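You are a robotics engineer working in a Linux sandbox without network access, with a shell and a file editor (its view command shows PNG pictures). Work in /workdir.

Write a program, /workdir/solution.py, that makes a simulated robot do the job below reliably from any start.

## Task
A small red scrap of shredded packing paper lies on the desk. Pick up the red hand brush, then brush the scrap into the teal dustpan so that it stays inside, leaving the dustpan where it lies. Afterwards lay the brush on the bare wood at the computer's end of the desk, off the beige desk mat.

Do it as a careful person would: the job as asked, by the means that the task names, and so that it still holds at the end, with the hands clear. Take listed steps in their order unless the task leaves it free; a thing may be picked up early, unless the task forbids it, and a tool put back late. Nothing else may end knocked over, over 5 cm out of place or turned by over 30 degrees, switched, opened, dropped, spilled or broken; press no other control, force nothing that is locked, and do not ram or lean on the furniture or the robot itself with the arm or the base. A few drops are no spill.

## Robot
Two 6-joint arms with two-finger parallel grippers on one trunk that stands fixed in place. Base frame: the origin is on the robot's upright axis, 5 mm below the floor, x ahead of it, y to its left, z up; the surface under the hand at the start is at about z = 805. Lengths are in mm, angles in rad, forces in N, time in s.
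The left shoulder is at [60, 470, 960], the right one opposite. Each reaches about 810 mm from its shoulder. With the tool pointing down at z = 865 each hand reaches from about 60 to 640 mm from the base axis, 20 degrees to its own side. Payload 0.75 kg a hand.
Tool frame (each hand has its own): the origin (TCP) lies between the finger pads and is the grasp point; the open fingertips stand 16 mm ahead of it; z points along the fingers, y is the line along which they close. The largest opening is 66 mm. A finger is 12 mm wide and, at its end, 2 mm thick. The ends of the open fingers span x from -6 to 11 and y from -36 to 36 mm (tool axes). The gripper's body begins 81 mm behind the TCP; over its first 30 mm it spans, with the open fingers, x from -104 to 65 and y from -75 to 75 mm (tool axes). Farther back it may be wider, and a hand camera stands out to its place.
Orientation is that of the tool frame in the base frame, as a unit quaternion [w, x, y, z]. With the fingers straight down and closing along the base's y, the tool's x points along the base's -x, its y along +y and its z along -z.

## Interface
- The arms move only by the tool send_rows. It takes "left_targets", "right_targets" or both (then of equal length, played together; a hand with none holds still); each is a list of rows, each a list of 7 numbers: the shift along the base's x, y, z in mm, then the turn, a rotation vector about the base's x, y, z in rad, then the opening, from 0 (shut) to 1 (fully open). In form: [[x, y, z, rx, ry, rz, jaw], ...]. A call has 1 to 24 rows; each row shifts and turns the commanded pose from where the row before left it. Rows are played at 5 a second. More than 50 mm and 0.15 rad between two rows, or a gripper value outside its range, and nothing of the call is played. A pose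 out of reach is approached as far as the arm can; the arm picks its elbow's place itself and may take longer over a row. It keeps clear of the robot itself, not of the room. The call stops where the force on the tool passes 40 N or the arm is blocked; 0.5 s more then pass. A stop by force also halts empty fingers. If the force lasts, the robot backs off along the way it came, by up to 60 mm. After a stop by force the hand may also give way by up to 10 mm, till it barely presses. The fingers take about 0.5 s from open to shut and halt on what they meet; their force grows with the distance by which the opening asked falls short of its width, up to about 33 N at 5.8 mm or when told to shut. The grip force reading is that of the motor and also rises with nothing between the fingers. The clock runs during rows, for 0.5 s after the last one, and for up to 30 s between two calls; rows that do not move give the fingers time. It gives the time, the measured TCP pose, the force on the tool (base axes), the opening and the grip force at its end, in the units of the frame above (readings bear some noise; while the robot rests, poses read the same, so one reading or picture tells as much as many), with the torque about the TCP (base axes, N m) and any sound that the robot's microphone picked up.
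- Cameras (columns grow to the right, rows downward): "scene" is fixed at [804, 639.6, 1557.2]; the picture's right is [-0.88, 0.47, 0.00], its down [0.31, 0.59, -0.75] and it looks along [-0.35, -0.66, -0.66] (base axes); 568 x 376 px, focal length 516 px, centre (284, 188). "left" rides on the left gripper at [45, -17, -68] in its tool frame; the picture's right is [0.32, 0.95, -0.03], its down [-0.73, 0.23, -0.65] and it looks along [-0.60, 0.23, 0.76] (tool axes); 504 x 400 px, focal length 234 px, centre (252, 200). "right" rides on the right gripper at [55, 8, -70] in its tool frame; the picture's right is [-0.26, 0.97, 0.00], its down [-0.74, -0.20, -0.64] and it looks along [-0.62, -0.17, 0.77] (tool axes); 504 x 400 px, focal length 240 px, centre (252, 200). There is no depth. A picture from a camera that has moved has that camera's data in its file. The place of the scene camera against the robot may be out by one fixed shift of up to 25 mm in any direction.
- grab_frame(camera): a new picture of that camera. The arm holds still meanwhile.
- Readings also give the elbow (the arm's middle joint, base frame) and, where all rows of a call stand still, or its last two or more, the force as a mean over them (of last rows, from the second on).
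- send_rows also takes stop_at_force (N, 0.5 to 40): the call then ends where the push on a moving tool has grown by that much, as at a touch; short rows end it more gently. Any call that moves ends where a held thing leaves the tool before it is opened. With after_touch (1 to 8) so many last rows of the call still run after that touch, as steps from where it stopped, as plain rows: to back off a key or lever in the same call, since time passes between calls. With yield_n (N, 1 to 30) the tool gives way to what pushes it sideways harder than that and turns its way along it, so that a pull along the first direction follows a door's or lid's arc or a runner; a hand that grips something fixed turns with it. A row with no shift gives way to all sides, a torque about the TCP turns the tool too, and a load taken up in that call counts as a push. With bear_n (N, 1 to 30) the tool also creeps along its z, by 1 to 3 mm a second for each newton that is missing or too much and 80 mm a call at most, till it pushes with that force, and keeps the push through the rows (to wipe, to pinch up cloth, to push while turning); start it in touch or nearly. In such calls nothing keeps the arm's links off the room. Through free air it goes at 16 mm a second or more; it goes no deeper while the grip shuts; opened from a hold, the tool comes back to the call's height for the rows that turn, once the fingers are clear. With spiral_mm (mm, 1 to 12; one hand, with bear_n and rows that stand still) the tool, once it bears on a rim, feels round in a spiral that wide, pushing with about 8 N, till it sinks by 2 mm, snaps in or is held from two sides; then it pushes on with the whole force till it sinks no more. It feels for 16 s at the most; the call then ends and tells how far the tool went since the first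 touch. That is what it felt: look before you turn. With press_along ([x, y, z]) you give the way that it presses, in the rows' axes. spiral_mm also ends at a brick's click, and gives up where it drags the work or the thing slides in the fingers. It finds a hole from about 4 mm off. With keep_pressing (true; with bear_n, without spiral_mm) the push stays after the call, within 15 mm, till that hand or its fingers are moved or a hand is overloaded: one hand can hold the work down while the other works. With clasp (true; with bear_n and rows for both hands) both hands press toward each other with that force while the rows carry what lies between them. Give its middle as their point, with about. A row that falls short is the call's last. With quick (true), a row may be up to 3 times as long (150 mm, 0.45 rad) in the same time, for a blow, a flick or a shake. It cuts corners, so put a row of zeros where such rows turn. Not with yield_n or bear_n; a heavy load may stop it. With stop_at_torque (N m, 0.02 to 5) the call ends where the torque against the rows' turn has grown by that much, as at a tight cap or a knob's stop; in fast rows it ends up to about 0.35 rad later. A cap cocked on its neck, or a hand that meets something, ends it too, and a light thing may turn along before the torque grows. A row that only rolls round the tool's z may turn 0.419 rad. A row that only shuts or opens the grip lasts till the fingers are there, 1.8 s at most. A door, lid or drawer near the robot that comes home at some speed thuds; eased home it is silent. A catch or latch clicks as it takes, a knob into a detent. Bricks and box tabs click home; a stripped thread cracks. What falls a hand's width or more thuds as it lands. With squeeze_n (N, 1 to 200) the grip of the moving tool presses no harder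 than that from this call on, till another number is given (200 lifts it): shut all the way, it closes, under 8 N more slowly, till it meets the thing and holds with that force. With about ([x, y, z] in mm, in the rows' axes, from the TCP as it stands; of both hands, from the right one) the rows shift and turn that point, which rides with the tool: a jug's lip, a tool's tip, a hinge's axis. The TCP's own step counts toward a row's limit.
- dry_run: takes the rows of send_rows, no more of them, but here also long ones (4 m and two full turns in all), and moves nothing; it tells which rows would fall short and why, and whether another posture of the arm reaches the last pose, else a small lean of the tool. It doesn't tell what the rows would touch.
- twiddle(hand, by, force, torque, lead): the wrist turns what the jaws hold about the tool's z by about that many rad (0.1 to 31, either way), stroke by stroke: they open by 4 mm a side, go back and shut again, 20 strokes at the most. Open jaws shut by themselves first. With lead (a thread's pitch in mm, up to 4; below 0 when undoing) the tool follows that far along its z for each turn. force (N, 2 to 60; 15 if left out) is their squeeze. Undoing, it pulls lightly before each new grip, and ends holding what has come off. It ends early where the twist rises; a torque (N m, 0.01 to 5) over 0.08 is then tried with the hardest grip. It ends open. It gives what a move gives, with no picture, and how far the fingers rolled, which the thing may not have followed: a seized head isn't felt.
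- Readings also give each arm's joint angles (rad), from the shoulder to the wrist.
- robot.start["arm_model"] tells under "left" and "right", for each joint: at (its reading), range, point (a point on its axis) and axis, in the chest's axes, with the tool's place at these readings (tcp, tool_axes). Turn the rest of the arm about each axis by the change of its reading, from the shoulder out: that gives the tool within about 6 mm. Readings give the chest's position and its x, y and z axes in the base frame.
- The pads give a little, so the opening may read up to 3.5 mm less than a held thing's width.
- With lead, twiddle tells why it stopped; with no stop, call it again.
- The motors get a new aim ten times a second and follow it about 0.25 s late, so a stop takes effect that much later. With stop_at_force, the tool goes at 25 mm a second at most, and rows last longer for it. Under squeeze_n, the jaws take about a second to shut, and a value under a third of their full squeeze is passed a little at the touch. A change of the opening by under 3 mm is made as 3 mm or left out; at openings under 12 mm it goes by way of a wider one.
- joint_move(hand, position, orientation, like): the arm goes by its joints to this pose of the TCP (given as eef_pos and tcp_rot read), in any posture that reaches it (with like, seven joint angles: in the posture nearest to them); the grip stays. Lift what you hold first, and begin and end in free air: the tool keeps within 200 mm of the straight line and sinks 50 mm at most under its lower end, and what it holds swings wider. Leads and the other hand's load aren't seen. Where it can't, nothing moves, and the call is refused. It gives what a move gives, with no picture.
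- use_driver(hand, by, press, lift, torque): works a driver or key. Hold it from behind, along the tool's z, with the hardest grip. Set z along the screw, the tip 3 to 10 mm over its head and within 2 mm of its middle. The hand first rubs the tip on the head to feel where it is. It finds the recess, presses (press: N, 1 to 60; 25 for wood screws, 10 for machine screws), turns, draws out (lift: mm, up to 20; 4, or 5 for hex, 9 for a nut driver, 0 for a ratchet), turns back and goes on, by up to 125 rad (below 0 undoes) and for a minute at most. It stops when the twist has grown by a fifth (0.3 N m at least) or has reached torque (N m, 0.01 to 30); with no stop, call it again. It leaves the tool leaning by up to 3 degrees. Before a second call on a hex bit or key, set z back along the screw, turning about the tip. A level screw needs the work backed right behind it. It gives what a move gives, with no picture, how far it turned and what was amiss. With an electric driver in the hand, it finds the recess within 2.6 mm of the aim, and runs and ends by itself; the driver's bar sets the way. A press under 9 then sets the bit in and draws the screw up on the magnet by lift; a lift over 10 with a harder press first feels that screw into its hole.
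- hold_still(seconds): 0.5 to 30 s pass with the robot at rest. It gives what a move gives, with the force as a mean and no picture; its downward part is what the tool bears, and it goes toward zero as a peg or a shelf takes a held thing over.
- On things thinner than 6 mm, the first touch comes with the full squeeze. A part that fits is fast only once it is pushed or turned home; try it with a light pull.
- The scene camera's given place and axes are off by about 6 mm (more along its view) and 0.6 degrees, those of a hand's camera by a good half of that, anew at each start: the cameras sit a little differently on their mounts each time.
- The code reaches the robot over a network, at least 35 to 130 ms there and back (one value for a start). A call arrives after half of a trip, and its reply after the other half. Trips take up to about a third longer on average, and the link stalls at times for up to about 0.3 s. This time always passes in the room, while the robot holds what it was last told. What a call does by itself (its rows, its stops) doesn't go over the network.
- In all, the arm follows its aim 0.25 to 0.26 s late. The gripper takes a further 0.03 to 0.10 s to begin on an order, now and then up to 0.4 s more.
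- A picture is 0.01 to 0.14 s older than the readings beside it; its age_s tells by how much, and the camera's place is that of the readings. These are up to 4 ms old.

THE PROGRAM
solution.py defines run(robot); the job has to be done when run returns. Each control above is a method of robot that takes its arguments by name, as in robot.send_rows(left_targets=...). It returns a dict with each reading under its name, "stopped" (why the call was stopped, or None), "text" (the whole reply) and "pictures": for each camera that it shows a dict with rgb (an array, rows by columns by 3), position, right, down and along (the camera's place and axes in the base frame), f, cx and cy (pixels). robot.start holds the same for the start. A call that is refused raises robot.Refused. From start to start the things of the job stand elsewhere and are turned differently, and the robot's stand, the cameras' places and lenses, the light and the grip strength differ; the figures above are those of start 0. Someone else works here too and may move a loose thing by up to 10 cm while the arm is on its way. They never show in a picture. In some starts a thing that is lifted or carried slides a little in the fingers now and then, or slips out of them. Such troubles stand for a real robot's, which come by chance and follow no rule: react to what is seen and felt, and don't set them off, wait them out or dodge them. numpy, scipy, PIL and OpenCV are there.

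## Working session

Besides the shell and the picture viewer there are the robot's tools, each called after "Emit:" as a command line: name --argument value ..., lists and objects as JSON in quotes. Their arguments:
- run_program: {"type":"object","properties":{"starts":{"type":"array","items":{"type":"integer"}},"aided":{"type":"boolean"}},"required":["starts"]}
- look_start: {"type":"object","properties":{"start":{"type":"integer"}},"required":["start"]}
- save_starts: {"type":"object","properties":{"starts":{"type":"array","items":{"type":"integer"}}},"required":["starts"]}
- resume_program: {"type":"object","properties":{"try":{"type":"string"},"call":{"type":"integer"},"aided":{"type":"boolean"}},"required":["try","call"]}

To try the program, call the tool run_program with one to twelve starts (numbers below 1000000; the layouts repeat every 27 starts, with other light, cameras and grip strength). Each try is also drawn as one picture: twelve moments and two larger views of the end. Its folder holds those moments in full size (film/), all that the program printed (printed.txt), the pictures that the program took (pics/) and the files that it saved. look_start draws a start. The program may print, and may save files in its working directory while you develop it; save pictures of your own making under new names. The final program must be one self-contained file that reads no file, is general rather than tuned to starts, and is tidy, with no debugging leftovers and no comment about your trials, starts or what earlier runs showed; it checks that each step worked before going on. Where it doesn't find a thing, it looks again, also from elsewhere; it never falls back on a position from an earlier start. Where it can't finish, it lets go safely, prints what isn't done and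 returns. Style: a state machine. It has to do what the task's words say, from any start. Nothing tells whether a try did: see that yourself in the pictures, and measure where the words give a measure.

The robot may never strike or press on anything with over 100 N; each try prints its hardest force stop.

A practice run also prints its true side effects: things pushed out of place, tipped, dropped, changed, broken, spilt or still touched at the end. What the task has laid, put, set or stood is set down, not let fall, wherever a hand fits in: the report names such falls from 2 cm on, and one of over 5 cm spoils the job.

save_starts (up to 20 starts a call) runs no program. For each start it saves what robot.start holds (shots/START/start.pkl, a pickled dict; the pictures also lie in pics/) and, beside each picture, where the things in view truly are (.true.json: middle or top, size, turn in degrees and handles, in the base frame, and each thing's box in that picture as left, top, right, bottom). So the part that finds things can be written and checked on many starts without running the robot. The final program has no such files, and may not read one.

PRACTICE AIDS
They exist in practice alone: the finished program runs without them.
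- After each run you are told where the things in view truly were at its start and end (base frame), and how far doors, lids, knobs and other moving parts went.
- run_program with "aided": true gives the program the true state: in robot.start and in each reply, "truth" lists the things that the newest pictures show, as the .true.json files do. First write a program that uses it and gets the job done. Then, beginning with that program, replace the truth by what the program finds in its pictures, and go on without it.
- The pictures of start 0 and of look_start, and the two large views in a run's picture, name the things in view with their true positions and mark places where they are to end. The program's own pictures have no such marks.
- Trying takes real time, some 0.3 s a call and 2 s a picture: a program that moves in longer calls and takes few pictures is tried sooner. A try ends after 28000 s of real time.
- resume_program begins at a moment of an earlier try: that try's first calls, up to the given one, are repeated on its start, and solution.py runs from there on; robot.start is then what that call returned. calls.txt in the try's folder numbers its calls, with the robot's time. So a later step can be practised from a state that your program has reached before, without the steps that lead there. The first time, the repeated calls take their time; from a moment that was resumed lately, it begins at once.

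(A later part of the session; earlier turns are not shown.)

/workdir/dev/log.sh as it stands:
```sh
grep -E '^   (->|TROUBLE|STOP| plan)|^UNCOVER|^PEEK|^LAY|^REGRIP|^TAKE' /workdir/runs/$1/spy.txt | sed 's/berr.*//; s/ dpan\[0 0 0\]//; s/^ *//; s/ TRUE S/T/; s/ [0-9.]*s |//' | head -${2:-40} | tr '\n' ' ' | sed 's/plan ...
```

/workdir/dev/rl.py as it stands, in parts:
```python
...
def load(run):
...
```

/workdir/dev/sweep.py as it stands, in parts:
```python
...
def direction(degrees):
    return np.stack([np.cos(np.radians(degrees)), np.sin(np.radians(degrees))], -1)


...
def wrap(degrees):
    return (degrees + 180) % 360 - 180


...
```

Emit:
run_program --starts '[488,489,499,502,505,509,510,511,516,538]' --aided true

```text
start 488: the program ran to its end; ended at 295 s after 140 calls; force stops 0; side effects: none; picture: runs/068_start488/film.png
truly, at the start (base frame, mm): hand brush middle [471.0, 200.0, 837.0], turned -90.0 degrees; paper shred middle [333.0, -1.0, 796.0], turned 36.0 degrees; dustpan top [574.0, -95.0, 800.0], turned -1.0 degrees; standing desk right end top [559.0, -61.0, 795.0], turned -90.0 degrees; dustpan middle [536.0, -94.0, 827.0], turned -1.0 degrees; computer glass door middle [552.0, -450.0, 920.0], turned to 0.0 degrees (shut 0.0, open 100.0)
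truly, at the end (base frame, mm): hand brush middle [540.0, 82.0, 835.0], turned 1.0 degrees; paper shred middle [608.0, -93.0, 802.0], turned 144.0 degrees; dustpan top [557.0, -100.0, 801.0], turned 4.0 degrees; standing desk right end top [559.0, -61.0, 796.0], turned -90.0 degrees; dustpan middle [519.0, -103.0, 828.0], turned 4.0 degrees; mouse middle [623.0, 320.0, 819.0], turned -102.0 degrees; mouse scroll wheel middle [651.0, 307.0, 826.0], turned to -0.0 degrees (shut 0.0, open 360.0); mini radio tuning dial middle [860.0, 133.0, 1007.0], turned to 0.0 degrees (shut 0.0, open 270.0); mini radio power button middle [868.0, 122.0, 973.0], slid to -0.0 (shut 0.0, open 2.0); computer glass door middle [552.0, -450.0, 920.0], turned to 0.0 degrees (shut 0.0, open 100.0); keycap box middle [902.0, -47.0, 850.0], turned -91.0 degrees; toadstool figure middle [896.0, 156.0, 1095.0], turned -70.0 degrees; mini radio middle [901.0, 156.0, 992.0], turned -90.0 degrees; monitor power button middle [849.0, 237.0, 1008.0], slid to -0.0 (shut 0.0, open 2.0)
truly, parts that move: computer glass door turns from 0 (shut) to 100 (open) degrees: 0 at the start, 0 to 0 on the way, 0 at the end; mouse scroll wheel turns from 0 (shut) to 360 (open) degrees: -0 at the start, -0 to -0 on the way, -0 at the end; desk keyboard second control key slides from 0 (shut) to 4 (open) mm: -0 at the start, -0 to -0 on the way, -0 at the end; desk keyboard second shift key slides from 0 (shut) to 4 (open) mm: -0 at the start, -0 to -0 on the way, -0 at the end; desk keyboard enter key slides from 0 (shut) to 4 (open) mm: -0 at the start, -0 to -0 on the way, -0 at the end; desk keyboard backslash key slides from 0 (shut) to 4 (open) mm: -0 at the start, -0 to -0 on the way, -0 at the end; monitor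 power button slides from 0 (shut) to 2 (open) mm: -0 at the start, -0 to -0 on the way, -0 at the end; desk keyboard backspace key slides from 0 (shut) to 4 (open) mm: -0 at the start, -0 to -0 on the way, -0 at the end
Trouble in lay_down: the dustpan has moved
strokes 3 troubles 1 t 294.6 wall 930 cpu 54
   -> S[82 -5]  TRUE S[82 -4 a140 t0] dpan[-17 -9 5] berr[-1 0 z0 y0.2]

start 489: the program ran to its end; ended at 293 s after 155 calls; force stops 0; side effects: none; picture: runs/068_start489/film.png
truly, at the start (base frame, mm): hand brush middle [458.0, 174.0, 845.0], turned -91.0 degrees; paper shred middle [339.0, -84.0, 804.0], turned -8.0 degrees; dustpan top [609.0, -170.0, 808.0], turned -5.0 degrees; standing desk right end top [543.0, -88.0, 803.0], turned -91.0 degrees; desk down button middle [274.0, -157.0, 740.0], slid to -0.0 (shut 0.0, open 2.0); desk sitting height button middle [274.0, -186.0, 740.0], slid to -0.0 (shut 0.0, open 2.0); desk up button middle [275.0, -128.0, 740.0], slid to -0.0 (shut 0.0, open 2.0); desk standing height button middle [273.0, -215.0, 740.0], slid to -0.0 (shut 0.0, open 2.0); dustpan middle [571.0, -167.0, 835.0], turned -5.0 degrees; mouse middle [612.0, 292.0, 826.0], turned -103.0 degrees; computer glass door middle [531.0, -477.0, 928.0], turned to 0.0 degrees (shut 0.0, open 100.0)
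truly, at the end (base frame, mm): hand brush middle [523.0, 25.0, 843.0], turned -4.0 degrees; paper shred middle [610.0, -167.0, 809.0], turned 14.0 degrees; dustpan top [600.0, -189.0, 809.0], turned -7.0 degrees; standing desk right end top [543.0, -88.0, 804.0], turned -91.0 degrees; dustpan middle [562.0, -184.0, 836.0], turned -7.0 degrees; keycap box middle [875.0, -78.0, 858.0], turned -93.0 degrees; mini radio tuning dial middle [847.0, 102.0, 1015.0], turned to 0.0 degrees (shut 0.0, open 270.0); mini radio power button middle [854.0, 91.0, 981.0], slid to -0.0 (shut 0.0, open 2.0); mouse middle [612.0, 292.0, 827.0], turned -103.0 degrees; computer glass door middle [531.0, -477.0, 928.0], turned to 0.0 degrees (shut 0.0, open 100.0); mini radio middle [887.0, 125.0, 1000.0], turned -91.0 degrees; toadstool figure middle [882.0, 125.0, 1103.0], turned -71.0 degrees; monitor power button middle [837.0, 206.0, 1016.0], slid to -0.0 (shut 0.0, open 2.0)
truly, parts that move: desk down button slides from 0 (shut) to 2 (open) mm: -0 at the start, -0 to -0 on the way, -0 at the end; desk sitting height button slides from 0 (shut) to 2 (open) mm: -0 at the start, -0 to -0 on the way, -0 at the end; desk up button slides from 0 (shut) to 2 (open) mm: -0 at the start, -0 to -0 on the way, -0 at the end; desk standing height button slides from 0 (shut) to 2 (open) mm: -0 at the start, -0 to -0 on the way, -0 at the end; computer glass door turns from 0 (shut) to 100 (open) degrees: 0 at the start, 0 to 0 on the way, 0 at the end; desk keyboard second control key slides from 0 (shut) to 4 (open) mm: -0 at the start, -0 to -0 on the way, -0 at the end; desk keyboard menu key slides from 0 (shut) to 4 (open) mm: -0 at the start, -0 to -0 on the way, -0 at the end; desk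 keyboard second shift key slides from 0 (shut) to 4 (open) mm: -0 at the start, -0 to -0 on the way, -0 at the end
strokes 2 troubles 0 t 293.0 wall 1024 cpu 41
   -> S[127 -24]  TRUE S[126 -23 a21 t180] dpan[-9 -17 -2] berr[1 -1 z1 y0.3] gap 40/43

start 499: the program ran to its end; ended at 219 s after 112 calls; force stops 0; side effects: none; picture: runs/068_start499/film.png
truly, at the start (base frame, mm): hand brush middle [449.0, 126.0, 832.0], turned -95.0 degrees; paper shred middle [325.0, -43.0, 792.0], turned -66.0 degrees; dustpan top [544.0, -227.0, 795.0], turned -10.0 degrees; standing desk right end top [517.0, -142.0, 790.0], turned -95.0 degrees; computer glass door middle [481.0, -529.0, 916.0], turned to 0.0 degrees (shut 0.0, open 100.0); dustpan middle [506.0, -221.0, 822.0], turned -10.0 degrees; mouse middle [610.0, 234.0, 813.0], turned -107.0 degrees
truly, at the end (base frame, mm): hand brush middle [508.0, -17.0, 831.0], turned -7.0 degrees; paper shred middle [590.0, -207.0, 797.0], turned 4.0 degrees; dustpan top [552.0, -223.0, 797.0], turned -9.0 degrees; standing desk right end top [517.0, -142.0, 792.0], turned -95.0 degrees; dustpan middle [514.0, -217.0, 824.0], turned -9.0 degrees; keycap box middle [850.0, -152.0, 846.0], turned -94.0 degrees; mini radio tuning dial middle [833.0, 29.0, 1003.0], turned to 0.0 degrees (shut 0.0, open 270.0); mini radio power button middle [840.0, 17.0, 969.0], slid to -0.0 (shut 0.0, open 2.0); mouse middle [610.0, 234.0, 815.0], turned -107.0 degrees; computer glass door middle [481.0, -529.0, 916.0], turned to 0.0 degrees (shut 0.0, open 100.0); mini radio middle [874.0, 50.0, 988.0], turned -95.0 degrees; toadstool figure middle [869.0, 50.0, 1091.0], turned -75.0 degrees; monitor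 power button middle [829.0, 134.0, 1003.0], slid to -0.0 (shut 0.0, open 2.0)
truly, parts that move: computer glass door turns from 0 (shut) to 100 (open) degrees: 0 at the start, 0 to 0 on the way, 0 at the end; desk keyboard second shift key slides from 0 (shut) to 4 (open) mm: -0 at the start, -0 to -0 on the way, -0 at the end; desk keyboard enter key slides from 0 (shut) to 4 (open) mm: -0 at the start, -0 to -0 on the way, -0 at the end; desk keyboard backslash key slides from 0 (shut) to 4 (open) mm: -0 at the start, -0 to -0 on the way, -0 at the end; monitor power button slides from 0 (shut) to 2 (open) mm: -0 at the start, -0 to -0 on the way, -0 at the end; desk keyboard backspace key slides from 0 (shut) to 4 (open) mm: -0 at the start, -0 to -0 on the way, -0 at the end; desk keyboard close-bracket key slides from 0 (shut) to 4 (open) mm: -0 at the start, -0 to -0 on the way, -0 at the end; desk keyboard equals key slides from 0 (shut) to 4 (open) mm: -0 at the start, -0 to -0 on the way, -0 at the end
strokes 2 troubles 0 t 218.6 wall 666 cpu 34
   -> S[100 -22]  TRUE S[98 -22 a13 t0] dpan[8 4 1] berr[0 -2 z0 y-0.2] gap 65/66

start 502: the program ran to its end; ended at 372 s after 198 calls; force stops 0; side effects: none; picture: runs/068_start502/film.png
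truly, at the start (base frame, mm): hand brush middle [416.0, 133.0, 847.0], turned -93.0 degrees; paper shred middle [329.0, 21.0, 807.0], turned 57.0 degrees; dustpan top [541.0, -218.0, 811.0], turned 0.0 degrees; standing desk right end top [493.0, -132.0, 806.0], turned -93.0 degrees; dustpan middle [503.0, -218.0, 837.0], turned 0.0 degrees; mouse middle [573.0, 246.0, 829.0], turned -105.0 degrees; computer glass door middle [469.0, -520.0, 931.0], turned to 0.0 degrees (shut 0.0, open 100.0); desk keyboard second control key middle [571.0, 393.0, 835.0], slid to -0.0 (shut 0.0, open 4.0); desk keyboard menu key middle [571.0, 417.0, 835.0], slid to -0.0 (shut 0.0, open 4.0); desk keyboard second shift key middle [590.0, 407.0, 835.0], slid to -0.0 (shut 0.0, open 4.0); desk keyboard enter key middle [609.0, 402.0, 835.0], slid to -0.0 (shut 0.0, open 4.0); desk keyboard function key middle [572.0, 441.0, 835.0], slid to -0.0 (shut 0.0, open 4.0); desk keyboard backslash key middle [628.0, 395.0, 835.0], slid to -0.0 (shut 0.0, open 4.0); desk keyboard slash key middle [591.0, 443.0, 835.0], slid to -0.0 (shut 0.0, open 4.0)
truly, at the end (base frame, mm): hand brush middle [482.0, -9.0, 846.0], turned 0.0 degrees; paper shred middle [573.0, -226.0, 814.0], turned 48.0 degrees; dustpan top [543.0, -217.0, 812.0], turned 0.0 degrees; standing desk right end top [493.0, -132.0, 808.0], turned -93.0 degrees; dustpan middle [505.0, -216.0, 839.0], turned 0.0 degrees; mini radio tuning dial middle [802.0, 49.0, 1018.0], turned to 0.0 degrees (shut 0.0, open 270.0); mini radio power button middle [810.0, 38.0, 984.0], slid to -0.0 (shut 0.0, open 2.0); keycap box middle [830.0, -138.0, 861.0], turned -85.0 degrees; mini radio middle [843.0, 71.0, 1003.0], turned -93.0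 degrees; mouse middle [573.0, 246.0, 830.0], turned -105.0 degrees; toadstool figure middle [838.0, 71.0, 1107.0], turned -73.0 degrees; monitor power button middle [795.0, 154.0, 1019.0], slid to -0.0 (shut 0.0, open 2.0); spare keyboard middle [790.0, 204.0, 897.0], turned -93.0 degrees
truly, parts that move: computer glass door turns from 0 (shut) to 100 (open) degrees: 0 at the start, 0 to 0 on the way, 0 at the end; desk keyboard second control key slides from 0 (shut) to 4 (open) mm: -0 at the start, -0 to -0 on the way, -0 at the end; desk keyboard menu key slides from 0 (shut) to 4 (open) mm: -0 at the start, -0 to -0 on the way, -0 at the end; desk keyboard second shift key slides from 0 (shut) to 4 (open) mm: -0 at the start, -0 to -0 on the way, -0 at the end; desk keyboard enter key slides from 0 (shut) to 4 (open) mm: -0 at the start, -0 to -0 on the way, -0 at the end; desk keyboard function key slides from 0 (shut) to 4 (open) mm: -0 at the start, -0 to -0 on the way, -0 at the end; desk keyboard backslash key slides from 0 (shut) to 4 (open) mm: -0 at the start, -0 to -0 on the way, -0 at the end; desk keyboard slash key slides from 0 (shut) to 4 (open) mm: -0 at the start, -0 to -0 on the way, -0 at the end
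Trouble in uncover: the scrap is not in sight
strokes 2 troubles 1 t 372.0 wall 1215 cpu 51
   -> S[102 10]  TRUE S[104 10 a48 t90] dpan[2 2 0] berr[0 0 z2 y-0.3] gap 63/65

start 505: the program ran to its end; ended at 304 s after 154 calls; force stops 0; side effects: none; picture: runs/068_start505/film.png
truly, at the start (base frame, mm): hand brush middle [418.0, 144.0, 839.0], turned -95.0 degrees; paper shred middle [282.0, -150.0, 799.0], turned -43.0 degrees; dustpan top [494.0, -204.0, 802.0], turned -2.0 degrees; computer glass door middle [447.0, -511.0, 922.0], turned to 0.0 degrees (shut 0.0, open 100.0); dustpan middle [456.0, -203.0, 829.0], turned -2.0 degrees; mouse middle [580.0, 251.0, 820.0], turned -107.0 degrees
truly, at the end (base frame, mm): 
truly, parts that move: computer glass door turns from 0 (shut) to 100 (open) degrees: 0 at the start, 0 to 0 on the way, 0 at the end; desk keyboard menu key slides from 0 (shut) to 4 (open) mm: -0 at the start, -0 to -0 on the way, -0 at the end; monitor power button slides from 0 (shut) to 2 (open) mm: -0 at the start, -0 to -0 on the way, -0 at the end; desk keyboard function key slides from 0 (shut) to 4 (open) mm: -0 at the start, -0 to -0 on the way, -0 at the end; mini radio tuning dial turns from 0 (shut) to 270 (open) degrees: 0 at the start, 0 to 0 on the way, 0 at the end; desk keyboard second alt key slides from 0 (shut) to 4 (open) mm: -0 at the start, -0 to -0 on the way, -0 at the end; desk keyboard second control key slides from 0 (shut) to 4 (open) mm: -0 at the start, -0 to -0 on the way, -0 at the end; desk keyboard second shift key slides from 0 (shut) to 4 (open) mm: -0 at the start, -0 to -0 on the way, -0 at the end
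strokes 4 troubles 0 t 303.6 wall 1006 cpu 52
   -> S[101 7]  TRUE S[255 -176 a98 t0] dpan[0 0 0] berr[-260 -68 z-35 y1.2]

start 509: the program ran to its end; ended at 560 s after 271 calls; force stops 0; side effects: hand brush is still touched; picture: runs/068_start509/film.png
truly, at the start (base frame, mm): hand brush middle [442.0, 166.0, 840.0], turned -93.0 degrees; paper shred middle [322.0, 22.0, 799.0], turned 75.0 degrees; dustpan top [546.0, -173.0, 803.0], turned -21.0 degrees; standing desk right end top [520.0, -98.0, 798.0], turned -93.0 degrees; dustpan middle [511.0, -160.0, 830.0], turned -21.0 degrees; computer glass door middle [497.0, -487.0, 923.0], turned to 0.0 degrees (shut 0.0, open 100.0)
truly, at the end (base frame, mm): hand brush middle [707.0, 47.0, 837.0], turned -76.0 degrees; paper shred middle [677.0, -247.0, 799.0], turned 79.0 degrees; dustpan top [557.0, -167.0, 803.0], turned -22.0 degrees; standing desk right end top [520.0, -98.0, 798.0], turned -93.0 degrees; mouse scroll wheel middle [627.0, 266.0, 828.0], turned to -0.0 degrees (shut 0.0, open 360.0); mouse middle [599.0, 280.0, 821.0], turned -105.0 degrees; spare keyboard middle [816.0, 238.0, 888.0], turned -93.0 degrees; dustpan middle [522.0, -153.0, 830.0], turned -22.0 degrees; mini radio tuning dial middle [829.0, 83.0, 1009.0], turned to 0.0 degrees (shut 0.0, open 270.0); mini radio middle [870.0, 105.0, 994.0], turned -93.0 degrees; computer glass door middle [497.0, -487.0, 923.0], turned to 0.0 degrees (shut 0.0, open 100.0); toadstool figure middle [865.0, 105.0, 1097.0], turned -73.0 degrees; keycap box middle [860.0, -114.0, 852.0], turned -96.0 degrees; computer middle [725.0, -519.0, 908.0], turned -93.0 degrees; desk mat middle [557.0, 561.0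, 799.0], turned -93.0 degrees; elephant plush middle [794.0, -488.0, 1234.0]
truly, parts that move: computer glass door turns from 0 (shut) to 100 (open) degrees: 0 at the start, 0 to 0 on the way, 0 at the end; desk keyboard function key slides from 0 (shut) to 4 (open) mm: -0 at the start, -0 to -0 on the way, -0 at the end; mini radio tuning dial turns from 0 (shut) to 270 (open) degrees: 0 at the start, 0 to 0 on the way, 0 at the end; desk keyboard second control key slides from 0 (shut) to 4 (open) mm: -0 at the start, -0 to -0 on the way, -0 at the end; desk keyboard menu key slides from 0 (shut) to 4 (open) mm: -0 at the start, -0 to -0 on the way, -0 at the end; desk keyboard second shift key slides from 0 (shut) to 4 (open) mm: -0 at the start, -0 to -0 on the way, -0 at the end; desk keyboard enter key slides from 0 (shut) to 4 (open) mm: -0 at the start, -0 to -0 on the way, -0 at the end; desk keyboard backslash key slides from 0 (shut) to 4 (open) mm: -0 at the start, -0 to -0 on the way, -0 at the end
strokes 2 troubles 0 t 560.2 wall 2415 cpu 128
)
    ~~~~~~~~~^^^^^^^^^^^^^^^^^^^^^^^^^^^^^^^^^^^^^^^^^^^^^^^^^^^^^^^^^^^^^^^^^^^^^^^^^^
  File "solution.py"

start 510: the program ran to its end; ended at 286 s after 135 calls; force stops 0; side effects: none; picture: runs/068_start510/film.png
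truly, at the start (base frame, mm): hand brush middle [450.0, 258.0, 838.0], turned -88.0 degrees; paper shred middle [407.0, 94.0, 797.0], turned -122.0 degrees; dustpan top [575.0, -52.0, 801.0], turned -2.0 degrees; standing desk right end top [550.0, 2.0, 796.0], turned -88.0 degrees; desk standing height button middle [289.0, -141.0, 733.0], slid to -0.0 (shut 0.0, open 2.0); dustpan middle [537.0, -51.0, 827.0], turned -2.0 degrees; mouse middle [597.0, 385.0, 819.0], turned -100.0 degrees; mouse scroll wheel middle [625.0, 374.0, 826.0], turned to 0.0 degrees (shut 0.0, open 360.0); computer glass door middle [561.0, -388.0, 921.0], turned to 0.0 degrees (shut 0.0, open 100.0)
truly, at the end (base frame, mm): hand brush middle [516.0, 137.0, 835.0], turned 3.0 degrees; paper shred middle [615.0, -32.0, 802.0], turned -54.0 degrees; dustpan top [575.0, -52.0, 802.0], turned -1.0 degrees; standing desk right end top [550.0, 2.0, 797.0], turned -88.0 degrees; dustpan middle [537.0, -51.0, 828.0], turned -1.0 degrees; mouse middle [597.0, 385.0, 820.0], turned -100.0 degrees; mouse scroll wheel middle [625.0, 374.0, 827.0], turned to 0.0 degrees (shut 0.0, open 360.0); computer glass door middle [561.0, -388.0, 921.0], turned to 0.0 degrees (shut 0.0, open 100.0); mini radio tuning dial middle [843.0, 209.0, 1008.0], turned to 0.0 degrees (shut 0.0, open 270.0)
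truly, parts that move: desk standing height button slides from 0 (shut) to 2 (open) mm: -0 at the start, -0 to -0 on the way, -0 at the end; mouse scroll wheel turns from 0 (shut) to 360 (open) degrees: 0 at the start, 0 to 0 on the way, 0 at the end; computer glass door turns from 0 (shut) to 100 (open) degrees: 0 at the start, 0 to 0 on the way, 0 at the end; monitor power button slides from 0 (shut) to 2 (open) mm: -0 at the start, -0 to -0 on the way, -0 at the end; desk keyboard backslash key slides from 0 (shut) to 4 (open) mm: -0 at the start, -0 to -0 on the way, -0 at the end; mini radio tuning dial turns from 0 (shut) to 270 (open) degrees: 0 at the start, 0 to 0 on the way, 0 at the end; desk keyboard backspace key slides from 0 (shut) to 4 (open) mm: -0 at the start, -0 to -0 on the way, -0 at the end; desk keyboard second alt key slides from 0 (shut) to 4 (open) mm: -0 at the start, -0 to -0 on the way, -0 at the end
strokes 3 troubles 0 t 286.0 wall 974 cpu 44
   -> S[95 -24]  TRUE S[94 -20 a127 t0] dpan[0 0 1] berr[3 0 z2 y0.4] gap 70/69

start 511: the program ran to its end; ended at 303 s after 189 calls; force stops 0; side effects: desk cap box was pushed out of place; picture: runs/068_start511/film.png
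truly, at the start (base frame, mm): hand brush middle [417.0, 163.0, 847.0], turned -90.0 degrees; paper shred middle [323.0, -169.0, 807.0], turned -1.0 degrees; dustpan top [587.0, -173.0, 810.0], turned 0.0 degrees; standing desk right end top [506.0, -98.0, 805.0], turned -90.0 degrees; computer glass door middle [498.0, -487.0, 930.0], turned to 0.0 degrees (shut 0.0, open 100.0); mouse middle [570.0, 283.0, 828.0], turned -102.0 degrees; dustpan middle [549.0, -173.0, 837.0], turned 0.0 degrees
truly, at the end (base frame, mm): hand brush middle [687.0, 11.0, 824.0], turned -30.0 degrees; dustpan top [590.0, -172.0, 811.0], turned 0.0 degrees; standing desk right end top [506.0, -98.0, 806.0], turned -90.0 degrees; computer glass door middle [498.0, -487.0, 930.0], turned to 0.0 degrees (shut 0.0, open 100.0); mouse middle [570.0, 283.0, 829.0], turned -102.0 degrees; dustpan middle [552.0, -172.0, 837.0], turned 0.0 degrees; desk keyboard second control key middle [561.0, 430.0, 835.0], slid to -0.0 (shut 0.0, open 4.0); desk keyboard menu key middle [560.0, 454.0, 835.0], slid to -0.0 (shut 0.0, open 4.0); desk keyboard second shift key middle [580.0, 445.0, 835.0], slid to -0.0 (shut 0.0, open 4.0); desk keyboard enter key middle [599.0, 440.0, 835.0], slid to -0.0 (shut 0.0, open 4.0); mini radio tuning dial middle [807.0, 96.0, 1017.0], turned to 0.0 degrees (shut 0.0, open 270.0); desk keyboard backslash key middle [618.0, 434.0, 835.0], slid to -0.0 (shut 0.0, open 4.0)
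truly, parts that move: computer glass door turns from 0 (shut) to 100 (open) degrees: 0 at the start, 0 to 0 on the way, 0 at the end; desk keyboard second control key slides from 0 (shut) to 4 (open) mm: -0 at the start, -0 to -0 on the way, -0 at the end; desk keyboard menu key slides from 0 (shut) to 4 (open) mm: -0 at the start, -0 to -0 on the way, -0 at the end; desk keyboard second shift key slides from 0 (shut) to 4 (open) mm: -0 at the start, -0 to -0 on the way, -0 at the end; desk keyboard enter key slides from 0 (shut) to 4 (open) mm: -0 at the start, -0 to -0 on the way, -0 at the end; desk keyboard backslash key slides from 0 (shut) to 4 (open) mm: -0 at the start, -0 to -0 on the way, -0 at the end; desk keyboard backspace key slides from 0 (shut) to 4 (open) mm: -0 at the start, -0 to -0 on the way, -0 at the end; desk keyboard slash key slides from 0 (shut) to 4 (open) mm: -0 at the start, -0 to -0 on the way, -0 at the end
Trouble in approach: stopped in row 15 (left hand): the held thing left the tool; the commanded pose is now the measured one
Trouble in recover: the brush is not in sight
Trouble in recover: the brush is not in sight
Trouble in recover: the brush is not in sight
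Trouble in recover: the brush is not in sight
Trouble in recover: the brush is not in sight
Trouble in recover: the brush is not in sight
Trouble in recover: the brush is not in sight
Not done: the scrap is not in the dustpan.
Not done: the brush has not been seen to lie on the bare wood.
strokes 3 troubles 8 t 303.4 wall 793 cpu 46
LET_GO @188 t302

start 516: the program ran to its end; ended at 164 s after 90 calls; force stops 0; side effects: none; picture: runs/068_start516/film.png
truly, at the start (base frame, mm): hand brush middle [458.0, 174.0, 845.0], turned -91.0 degrees; paper shred middle [339.0, -84.0, 804.0], turned -8.0 degrees; dustpan top [609.0, -170.0, 808.0], turned -5.0 degrees; desk sitting height button middle [274.0, -186.0, 740.0], slid to -0.0 (shut 0.0, open 2.0); desk standing height button middle [273.0, -215.0, 740.0], slid to -0.0 (shut 0.0, open 2.0); dustpan middle [571.0, -167.0, 835.0], turned -5.0 degrees; computer glass door middle [531.0, -477.0, 928.0], turned to 0.0 degrees (shut 0.0, open 100.0)
truly, at the end (base frame, mm): hand brush middle [539.0, 28.0, 843.0], turned -1.0 degrees; paper shred middle [647.0, -198.0, 809.0], turned 28.0 degrees; dustpan top [606.0, -181.0, 809.0], turned -6.0 degrees; standing desk right end top [543.0, -88.0, 804.0], turned -91.0 degrees; dustpan middle [568.0, -177.0, 836.0], turned -6.0 degrees; mouse middle [612.0, 292.0, 826.0], turned -103.0 degrees; computer glass door middle [531.0, -477.0, 928.0], turned to 0.0 degrees (shut 0.0, open 100.0); mini radio tuning dial middle [847.0, 102.0, 1014.0], turned to 0.0 degrees (shut 0.0, open 270.0); mini radio power button middle [854.0, 91.0, 980.0], slid to -0.0 (shut 0.0, open 2.0); keycap box middle [875.0, -78.0, 857.0], turned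 -93.0 degrees; toadstool figure middle [882.0, 125.0, 1103.0], turned -71.0 degrees; mini radio middle [887.0, 125.0, 999.0], turned -91.0 degrees; monitor power button middle [837.0, 206.0, 1015.0], slid to -0.0 (shut 0.0, open 2.0)
truly, parts that move: desk sitting height button slides from 0 (shut) to 2 (open) mm: -0 at the start, -0 to -0 on the way, -0 at the end; desk standing height button slides from 0 (shut) to 2 (open) mm: -0 at the start, -0 to -0 on the way, -0 at the end; computer glass door turns from 0 (shut) to 100 (open) degrees: 0 at the start, 0 to 0 on the way, 0 at the end; desk keyboard function key slides from 0 (shut) to 4 (open) mm: -0 at the start, -0 to -0 on the way, -0 at the end; monitor power button slides from 0 (shut) to 2 (open) mm: -0 at the start, -0 to -0 on the way, -0 at the end; desk keyboard second alt key slides from 0 (shut) to 4 (open) mm: -0 at the start, -0 to -0 on the way, -0 at the end; mini radio tuning dial turns from 0 (shut) to 270 (open) degrees: 0 at the start, 0 to 0 on the way, 0 at the end; desk keyboard second control key slides from 0 (shut) to 4 (open) mm: -0 at the start, -0 to -0 on the way, -0 at the end
strokes 2 troubles 0 t 163.9 wall 516 cpu 27
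   -> S[91 11]  TRUE S[91 13 a34 t0] dpan[-3 -10 -1] berr[1 0 z0 y0.2] gap 39/39

start 538: the program ran to its end; ended at 267 s after 137 calls; force stops 0; side effects: none; picture: runs/068_start538/film.png
truly, at the start (base frame, mm): hand brush middle [417.0, 163.0, 847.0], turned -90.0 degrees; paper shred middle [323.0, -169.0, 807.0], turned -1.0 degrees; dustpan top [587.0, -173.0, 810.0], turned 0.0 degrees; standing desk right end top [506.0, -98.0, 805.0], turned -90.0 degrees; computer glass door middle [498.0, -487.0, 930.0], turned to 0.0 degrees (shut 0.0, open 100.0); dustpan middle [549.0, -173.0, 837.0], turned 0.0 degrees; mouse middle [570.0, 283.0, 828.0], turned -102.0 degrees; desk keyboard second control key middle [561.0, 430.0, 835.0], slid to -0.0 (shut 0.0, open 4.0)
truly, at the end (base frame, mm): 
truly, parts that move: computer glass door turns from 0 (shut) to 100 (open) degrees: 0 at the start, 0 to 0 on the way, 0 at the end; desk keyboard second control key slides from 0 (shut) to 4 (open) mm: -0 at the start, -0 to -0 on the way, -0 at the end; desk keyboard menu key slides from 0 (shut) to 4 (open) mm: -0 at the start, -0 to -0 on the way, -0 at the end; desk keyboard second shift key slides from 0 (shut) to 4 (open) mm: -0 at the start, -0 to -0 on the way, -0 at the end; desk keyboard enter key slides from 0 (shut) to 4 (open) mm: -0 at the start, -0 to -0 on the way, -0 at the end; desk keyboard backslash key slides from 0 (shut) to 4 (open) mm: -0 at the start, -0 to -0 on the way, -0 at the end; mini radio tuning dial turns from 0 (shut) to 270 (open) degrees: 0 at the start, 0 to 0 on the way, 0 at the end; desk keyboard function key slides from 0 (shut) to 4 (open) mm: -0 at the start, -0 to -0 on the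 way, -0 at the end
strokes 3 troubles 0 t 266.8 wall 918 cpu 45
   -> S[82 -24]  TRUE S[58 -43 a101 t0] dpan[2 0 -1] berr[77 82 z-32 y77.8] gap 45/39
```

```bash
cd /workdir; for s in 488 489 499 502 505 509 510 511 516 538; do echo "== $s"; sh dev/log.sh 068_start$s 60; done
```

```text
== 488
-> S[381 -90] T[376 -89 a37 t0]  TAKE_HANDLE @21 t30 -> S[380 -91] T[376 -89 a37 t0]  
 plan 9.1 phi112/88 h-65 p4-4 r1 ->[300 -178] +3 -> S[344 -174] T[307 -152 a11 t0]  
 plan 6.7 phi88/88 h-86 p4-4 r0 ->[255 -178] +2 -> S[282 -173] T[282 -172 a1 t0]  
 plan 6.7 phi8/8 h-34 p12-12 r0 ->[255 -160] +2 -> S[259 -162] T[256 -161 a46 t0]  
 plan 5.2 phi0/0 h0 p12-12 r1 ->[-22 -160] +1 -> S[-25 -166] T[-22 -165 a90 t0]  
 plan 2.5 CORNER phi-88/-101 h-70 p3-13 r1 ->[109 4] +0 -> S[63 -29] T[64 -28 a159 t0] dpan[2 1 0]  
 plan 3.1 phi-112/-88 h-22 p4-4 r1 ->[84 -8] +0 -> S[65 -29] T[64 -29 a159 t0] dpan[-11 -6 1]  
 plan 2.6 phi-112/-88 h-18 p4-4 r1 ->[84 -8] +0 -> S[82 -4] T[82 -4 a141 t0] dpan[-8 -6 1]  LAY_DOWN @116 t240 TROUBLE the dustpan has moved T[82 -4 a140 t0] dpan[-17 -9 5]  -> S[79 -5] T[82 -4 a140 t0] dpan[-1

== 489
-> S[410 -64] T[410 -62 a177 t0]  TAKE_HANDLE @22 t27 -> S[409 -65] T[410 -62 a177 t0]  
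 plan 8.9 phi100/100 h-67 p4-4 r0 ->[255 -178] +2 -> S[254 -160] T[257 -159 a118 t0]  
 plan 6.0 phi8/8 h-12 p12-12 r1 ->[-15 -160] +1 -> S[-18 -171] T[-15 -171 a113 t0]  
 plan 3.2 CORNER phi-88/-100 h-72 p3-13 r2 ->[109 4] +0 -> S[54 -24] T[59 -21 a11 t180] dpan[-1 -7 0]  
 plan 2.7 phi-112/-88 h-26 p4-4 r1 ->[84 8] +0 -> S[64 -12] T[61 -13 a21 t180] dpan[-6 -12 -1]  
 plan 2.4 phi-112/-88 h-27 p4-4 r1 ->[84 8] +0 -> S[74 -6] T[75 -7 a42 t180] dpan[-8 -16 -2]  
 plan 2.4 phi-124/-100 h-42 p4-4 r1 ->[115 8] +0 -> S[130 -22] T[126 -23 a21 t180] dpan[-10 -17 -2]  LAY_DOWN @133 t246 -> S[127 -24] T[126 -23 a21 t180] dpan[-9 -17 -2]  

== 499
-> S[380 -143] T[381 -144 a124 t0]  TAKE_HANDLE @19 t23 -> S[380 -144] T[381 -144 a124 t0]  
 plan 7.2 phi88/88 h-82 p4-4 r0 ->[255 -178] +2 -> S[247 -179] T[246 -178 a98 t0]  
 plan 5.8 phi0/0 h-13 p12-12 r1 ->[-22 -160] +1 -> S[-18 -165] T[-18 -165 a86 t0]  
 plan 2.9 CORNER phi-88/-99 h-77 p3-13 r1 ->[109 4] +0 -> S[66 -39] T[67 -37 a33 t0] dpan[4 1 1]  
 plan 7.3 phi-112/-88 h-38 p17-17 r5 ->[84 -24] +0 -> S[99 -22] T[98 -22 a13 t0] dpan[6 2 1]  LAY_DOWN @91 t178 -> S[100 -22] T[98 -22 a13 t0] dpan[8 4 1]  

== 502
-> S[344 -241] T[346 -239 a57 t0]  TAKE_HANDLE @19 t25 -> S[344 -241] T[346 -239 a57 t0]  
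 plan 7.4 phi8/8 h-49 p12-12 r1 ->[255 -160] +2 -> S[261 -166] T[262 -164 a40 t0]  
 plan 5.4 phi8/8 h-8 p12-12 r1 ->[-22 -160] +1 -> S[-17 -158] T[-14 -158 a81 t0]  
 plan 2.6 CORNER phi-88/-101 h-69 p3-13 r1 ->[109 4] +0 -> S? T[55 -34 a106 t90] dpan[0 1 0]  PEEK @72 t131 -> S? T[55 -34 a106 t90] dpan[0 1 0]  UNCOVER @80 t145 TROUBLE the scrap is not in sight T[55 -33 a106
 plan 3.9 phi-124/-100 h-24 p4-4 r2 ->[98 -8] +0 -> S[103 9] T[104 9 a48 t90] dpan[2 3 0]  LAY_DOWN @175 t326 -> S[102 10] T[104 10 a48 t90] dpan[2 2 0]  

== 505
-> S[346 -46] T[347 -47 a139 t0]  TAKE_HANDLE @19 t26 -> S[346 -47] T[347 -47 a139 t0]  
 plan 11.2 phi100/100 h-79 p2-2 r3 ->[255 -84] +3 -> S[264 -76] T[347 -47 a139 t0]  
 plan 7.1 phi88/88 h-4 p10-10 r1 ->[255 -178] +2 -> S[258 -178] T[255 -176 a98 t0]  
 plan 5.2 phi0/0 h-5 p12-12 r1 ->[-22 -160] +1 -> S[227 -184] T[255 -176 a98 t0]  
 plan 6.4 phi-8/-8 h0 p12-12 r2 ->[-22 -160] +1 -> S[-17 -156] T[255 -176 a98 t0]  
 plan 2.6 CORNER phi-88/-101 h-71 p3-13 r1 ->[109 4] +0 -> S? T[255 -176 a98 t0]  PEEK @94 t178 -> S? T[255 -176 a98 t0]  UNCOVER @101 t192 -> S[59 -23] T[255 -176 a98 t0]  
 plan 2.7 phi-112/-88 h-30 p4-4 r1 ->[98 8] +0 -> S[59 -23] T[255 -176 a98 t0]  
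 plan 2.8 phi-112/-88 h-29 p4-4 r1 ->[98 8] +0 -> S[99 8] T[255 -176 a98 t0]  LAY_DOWN @129 t255 -> S[101 7] T[255 -176 a98 t0]  

== 509
-> S[411 -101] T[413 -102 a96 t0]  TAKE_HANDLE @19 t25 -> S[413 -104] T[413 -102 a96 t0]  
 plan 10.2 phi88/88 h-84 p10-10 r1 ->[255 -178] +2 -> S[252 -177] T[253 -178 a119 t0]  
 plan 7.9 phi0/0 h-24 p12-12 r1 ->[-15 -160] +1 -> S[-20 -163] T[-18 -165 a86 t0]  
 plan 4.9 CORNER phi-88/-93 h-82 p3-13 r3 ->[109 4] +0 -> S[-15 8] T[-12 8 a97 t0] dpan[1 1 0]  
 plan 5.6 CORNER phi-88/-91 h-81 p3-6 r4 ->[109 36] +0 -> S[-12 24] T[-10 24 a115 t0] dpan[1 1 0]  
 plan 6.2 CORNER phi-88/-90 h-80 p3-6 r5 ->[109 38] +0 -> S[-10 25] T[-8 25 a115 t0] dpan[3 2 0]  
 plan 6.1 CORNER phi-88/-90 h-80 p3-6 r5 ->[109 38] +0 -> S[-10 22] T[-10 22 a115 t0] dpan[2 2 -1]  
 plan 6.3 CORNER phi-88/-89 h-79 p3-6 r5 ->[109 36] +0 -> S[-11 22] T[-9 22 a115 t0] dpan[3 2 -1]  
 plan 6.2 CORNER phi-88/-90 h-81 p3-6 r5 ->[109 36] +0 -> S[-9 27] T[-9 26 a110 t0] dpan[7 6 -1]  
 plan 6.2 CORNER phi-88/-90 h-81 p3-6 r5 ->[109 40] +0 -> S[-8 30] T[-7 30 a103 t0] dpan[12 8 -1]  
 plan 6.5 CORNER phi-88/-89 h-80 p3-6 r5 ->[109 43] +0 

== 510
-> S[307 -141] T[306 -140 a60 t0]  TAKE_HANDLE @19 t26 -> S[307 -140] T[306 -140 a60 t0]  
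 plan 6.3 phi88/88 h-53 p4-4 r0 ->[255 -178] +2 -> S[313 -141] T[306 -140 a60 t0]  
 plan 6.3 phi88/88 h-57 p4-4 r0 ->[255 -178] +2 -> S[256 -183] T[251 -181 a80 t0]  
 plan 5.1 phi0/0 h-6 p12-12 r1 ->[-22 -160] +1 -> S[-27 -165] T[-25 -162 a85 t0]  
 plan 2.5 CORNER phi-88/-102 h-72 p3-13 r1 ->[109 4] +0 -> S? T[62 -31 a155 t0] dpan[2 1 0]  PEEK @85 t161 -> S? T[62 -31 a155 t0] dpan[2 1 0]  UNCOVER @93 t179 -> S[60 -37] T[58 -34 a140 t0] dpan[3 3 0]  
 plan 2.4 phi-112/-88 h-19 p4-4 r1 ->[84 -8] +0 -> S[94 -24] T[94 -20 a127 t0] dpan[0 0 1]  LAY_DOWN @121 t255 -> S[95 -24] T[94 -20 a127 t0] dpan[0 0 1]  

== 511
-> S[399 -4] T[398 -4 a179 t0]  TAKE_HANDLE @21 t28 -> S[398 -5] T[398 -4 a179 t0]  
 plan 16.8 phi88/88 h-36 p10-10 r1 ->[255 -178] +3 -> S[258 -168] T[398 -4 a179 t0]  
 plan 14.9 phi0/0 h-1 p12-12 r2 ->[38 -160] +2 -> S[28 -156] T[398 -4 a179 t0]  
 plan 14.6 phi8/8 h-1 p12-12 r3 ->[-15 -160] +1 -> S[-11 -157] T[-9 -156 a176 t0]  
 plan 8.9 CORNER phi-88/-101 h-69 p3-13 r7 ->[109 4] +0 -> S[23 -26] T[26 -26 a121 t170] dpan[3 1 0]  
 plan 3.8 phi-124/-100 h-25 p6-6 r2 ->[84 8] +0 STOP 86 stopped in row 15 (left hand): the held thing left the tool; the commanded pose is now the measured one TROUBLE stopped in row 15 (left hand): the held th

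== 516
-> S[410 -65] T[410 -62 a177 t0]  TAKE_HANDLE @19 t23 -> S[411 -65] T[410 -62 a177 t0]  
 plan 8.9 phi100/100 h-68 p4-4 r0 ->[255 -178] +2 -> S[255 -161] T[256 -159 a117 t0]  
 plan 5.9 phi0/0 h-4 p12-12 r1 ->[-15 -160] +1 -> S[-14 -161] T[-11 -163 a90 t0]  
 plan 2.9 CORNER phi-88/-100 h-73 p3-13 r1 ->[109 4] +0 -> S[91 12] T[91 13 a34 t0] dpan[-1 -6 0]  LAY_DOWN @69 t123 -> S[91 11] T[91 13 a34 t0] dpan[-3 -10 -1]  

== 538
-> S[398 -4] T[398 -4 a179 t0]  TAKE_HANDLE @19 t23 -> S[398 -4] T[398 -4 a179 t0]  
 plan 16.0 phi100/100 h-41 p6-6 r1 ->[300 -160] +3 -> S[291 -146] T[290 -145 a139 t0]  
 plan 14.2 phi8/8 h2 p12-12 r1 ->[98 -178] +2 -> S[100 -176] T[290 -145 a139 t0]  
 plan 12.9 phi-15/-15 h1 p12-12 r6 ->[-15 -146] +1 -> S[-8 -151] T[-8 -152 a91 t0]  
 plan 3.3 CORNER phi-88/-101 h-69 p3-13 r2 ->[109 4] +0 -> S[58 -43] T[-3 -86 a87 t0] dpan[3 1 0]  
 plan 4.0 phi-112/-88 h-14 p4-4 r2 ->[84 -8] +0 -> S[58 -43] T[58 -43 a101 t0] dpan[2 0 -1]  
 plan 3.7 phi-112/-88 h-24 p4-4 r2 ->[84 -8] +0 -> S? T[58 -43 a101 t0] dpan[2 0 -1]  PEEK @118 t232 -> S[78 -22] T[58 -43 a101 t0] dpan[2 0 -1]  LAY_DOWN @122 t237 -> S[82 -24] T[58 -43 a101 t0] dpan[2 0 -1]  
```

```bash
cd /workdir
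cat > dev/e58.py <<'E'
"true scrap and brush tip in the pan frame by call: run first last"
import sys,pickle,numpy as np
sys.path.insert(0,'/workdir/dev')
from sweep import direction,wrap
def show(run,a,b):
    L=pickle.load(open(f'/workdir/runs/{run}/log.pkl','rb'));T={}
    for n,o in enumerate(L):
        tr=o.get('truth') or []
        if isinstance(tr,dict): tr=tr['things']
        now={t['name']+('_top' if 'top' in t else ''):t for t in tr};T.update(now)
        if a<=n<=b and o['call'][0]=='send_rows':
            P=T['dustpan'];c=np.array(P['centre'][:2])+171.5*direction(P['yaw']);h=P['yaw']+180
            rel=lambda p:((np.array(p[:2])-c)@direction([h,h+90]).T).round().astype(int)
            s='%d %s%d'%(n,[k for k in o['call'][1] if 'targ' in k][0][0],len([v for k,v in o['call'][1].items() if 'targ' in k][0]))
            if 'paper shred' in now: S=now['paper shred'];s+=' S%s a%d t%d'%(rel(S['centre']),(S['yaw']-h)%180,S['tilt'])
            if 'hand brush' in now: B=now['hand brush'];s+=' B%s th%d tilt%d z%d'%(rel(np.array(B['centre'][:2])+138*direction(B['yaw'])),wrap(B['yaw']-h-90),B['tilt'],B['centre'][2]-T['standing desk right end_top']['top'][2])
            if 'dustpan' in now: s+=' P%s'%np.round([*P['centre'][:2],P['yaw']])
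            if 'keycap box' in now: s+=' K%s'%np.round([*now['keycap box']['centre'],now['keycap box']['yaw'],now['keycap box']['tilt']])
            print(s,'w%.1f'%o['left_grip_width'])
if __name__=='__main__': show(sys.argv[1],int(sys.argv[2]),int(sys.argv[3]))
E
grep -n -E "^[A-Z]|drag" runs/068_start509/spy.txt | sed -n 20,52p | cut -c1-110; python dev/e58.py 068_start509 48 68
```

```text
39:    drag 45 to -9 -160 -25 12 0 err -1 1 0 0 0
41:WITHDRAW @46 t86
42:    drag 47 to 49 -164 -25 12 0 err 2 -1 0 -1 0
43:FIND_SCRAP @47 t88
46:APPROACH @49 t89
48:    drag 50 to -32 -200 -35 3 0 err 0 -3 -1 -1 0
49:AIM @50 t98
52:PUSH_IN @53 t100
53:    drag 58 to -32 -200 -35 3 22 err 0 1 0 0 0
54:    drag 59 to -30 -121 -35 3 22 err -1 4 0 0 0
55:    drag 60 to -28 -105 -55 3 22 err -1 6 1 1 0
56:    drag 61 to -26 -89 -69 3 22 err -2 6 1 1 0
57:    drag 62 to -25 -74 -77 3 24 err 0 0 0 0 0
58:    drag 63 to -25 -58 -83 3 27 err -1 0 0 0 0
59:    drag 64 to 95 13 -78 13 17 err -2 1 0 2 0
60:WITHDRAW @65 t123
63:FIND_SCRAP @69 t134
65:APPROACH @69 t134
67:    drag 70 to 70 -85 -60 50 0 err 12 -4 -1 -3 0
68:    drag 74 to 151 -150 -60 14 0 err 3 1 0 -1 0
70:    drag 80 to -33 -160 -81 3 22 err 0 -4 0 0 0
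71:AIM @80 t177
73:PUSH_IN @81 t177
74:    drag 85 to -32 -160 -81 3 22 err 0 1 0 1 0
75:    drag 86 to -32 -121 -81 3 22 err -2 1 0 1 0
76:    drag 87 to -32 -106 -81 3 22 err -1 1 0 0 0
77:    drag 88 to -32 -91 -81 3 22 err -1 2 0 0 0
78:    drag 89 to -32 -76 -81 3 24 err -1 3 0 1 0
79:    drag 90 to -32 -61 -81 3 26 err -1 4 0 1 0
80:    drag 91 to -32 -46 -81 3 28 err -4 8 0 3 0
81:    drag 92 to -32 -31 -81 3 29 err -5 10 0 3 1
82:    drag 93 to -32 -16 -81 3 29 err -1 1 -1 1 0
83:    drag 94 to -32 -1 -81 3 29 err -3 5 0 1 1
48 r2 B[  34 -165] th87 tilt14 z69 P[ 511. -160.  -21.] K[ 852. -105.  853. -100.    0.] w21.8
50 l23 S[ -18 -165] a86 t0 B[ -30 -194] th75 tilt3 z46 P[ 511. -160.  -21.] K[ 859. -112.  853.  -97.    0.] w21.8
52 r6 S[ -18 -165] a86 t0 B[ -30 -194] th75 tilt3 z46 P[ 511. -160.  -21.] K[ 859. -113.  852.  -97.    0.] w21.6
54 r24 S[ -18 -165] a86 t0 B[ -30 -194] th75 tilt3 z46 P[ 511. -160.  -21.] K[ 859. -113.  852.  -97.    0.] w21.6
55 r2 S[ -18 -165] a86 t0 B[ -30 -194] th75 tilt3 z46 P[ 511. -160.  -21.] K[ 860. -113.  852.  -97.    0.] w21.6
56 r1 S[ -18 -165] a86 t0 B[ -30 -194] th75 tilt3 z46 P[ 511. -160.  -21.] K[ 860. -113.  852.  -97.    0.] w21.6
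57 r3 S[ -18 -163] a86 t0 B[ -29 -190] th75 tilt3 z46 P[ 512. -158.  -21.] K[ 860. -114.  852.  -96.    0.] w21.8
58 l4 S[ -18 -163] a86 t0 B[ -29 -182] th77 tilt22 z45 P[ 512. -158.  -21.] K[ 860. -114.  852.  -96.    0.] w21.8
59 l4 S[  -9 -110] a77 t0 B[ -29 -109] th78 tilt23 z43 P[ 512. -158.  -21.] K[ 860. -114.  852.  -96.    0.] w21.8
60 l4 S[  -8 -106] a73 t0 B[-25 -98] th60 tilt22 z45 P[ 512. -158.  -21.] K[ 860. -114.  852.  -96.    0.] w21.8
61 l4 S[  -5 -100] a75 t0 B[-20 -83] th46 tilt22 z44 P[ 512. -158.  -21.] K[ 860. -114.  852.  -96.    0.] w21.8
62 l4 S[ -3 -48] a90 t0 B[ -6 -55] th34 tilt25 z44 P[ 512. -158.  -21.] K[ 860. -114.  852.  -96.    0.] w21.8
63 l4 S[ -1 -32] a90 t0 B[ -3 -38] th29 tilt26 z44 P[ 513. -158.  -21.] K[ 860. -114.  852.  -96.    0.] w21.8
64 l12 S[-11   9] a97 t0 B[91 25] th40 tilt23 z68 P[ 513. -158.  -21.] K[ 860. -114.  852.  -96.    0.] w22.0
65 r8 S[-12   8] a97 t0 B[93 26] th39 tilt23 z67 P[ 512. -159.  -21.] K[ 860. -114.  852.  -96.    0.] w21.8
66 r24 S[-12   8] a97 t0 B[93 26] th39 tilt23 z67 P[ 512. -159.  -21.] K[ 860. -114.  852.  -96.    0.] w21.8
68 r20 S[-12   8] a97 t0 B[94 26] th39 tilt23 z67 P[ 512. -159.  -21.] K[ 860. -114.  852.  -96.    0.] w21.8
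```

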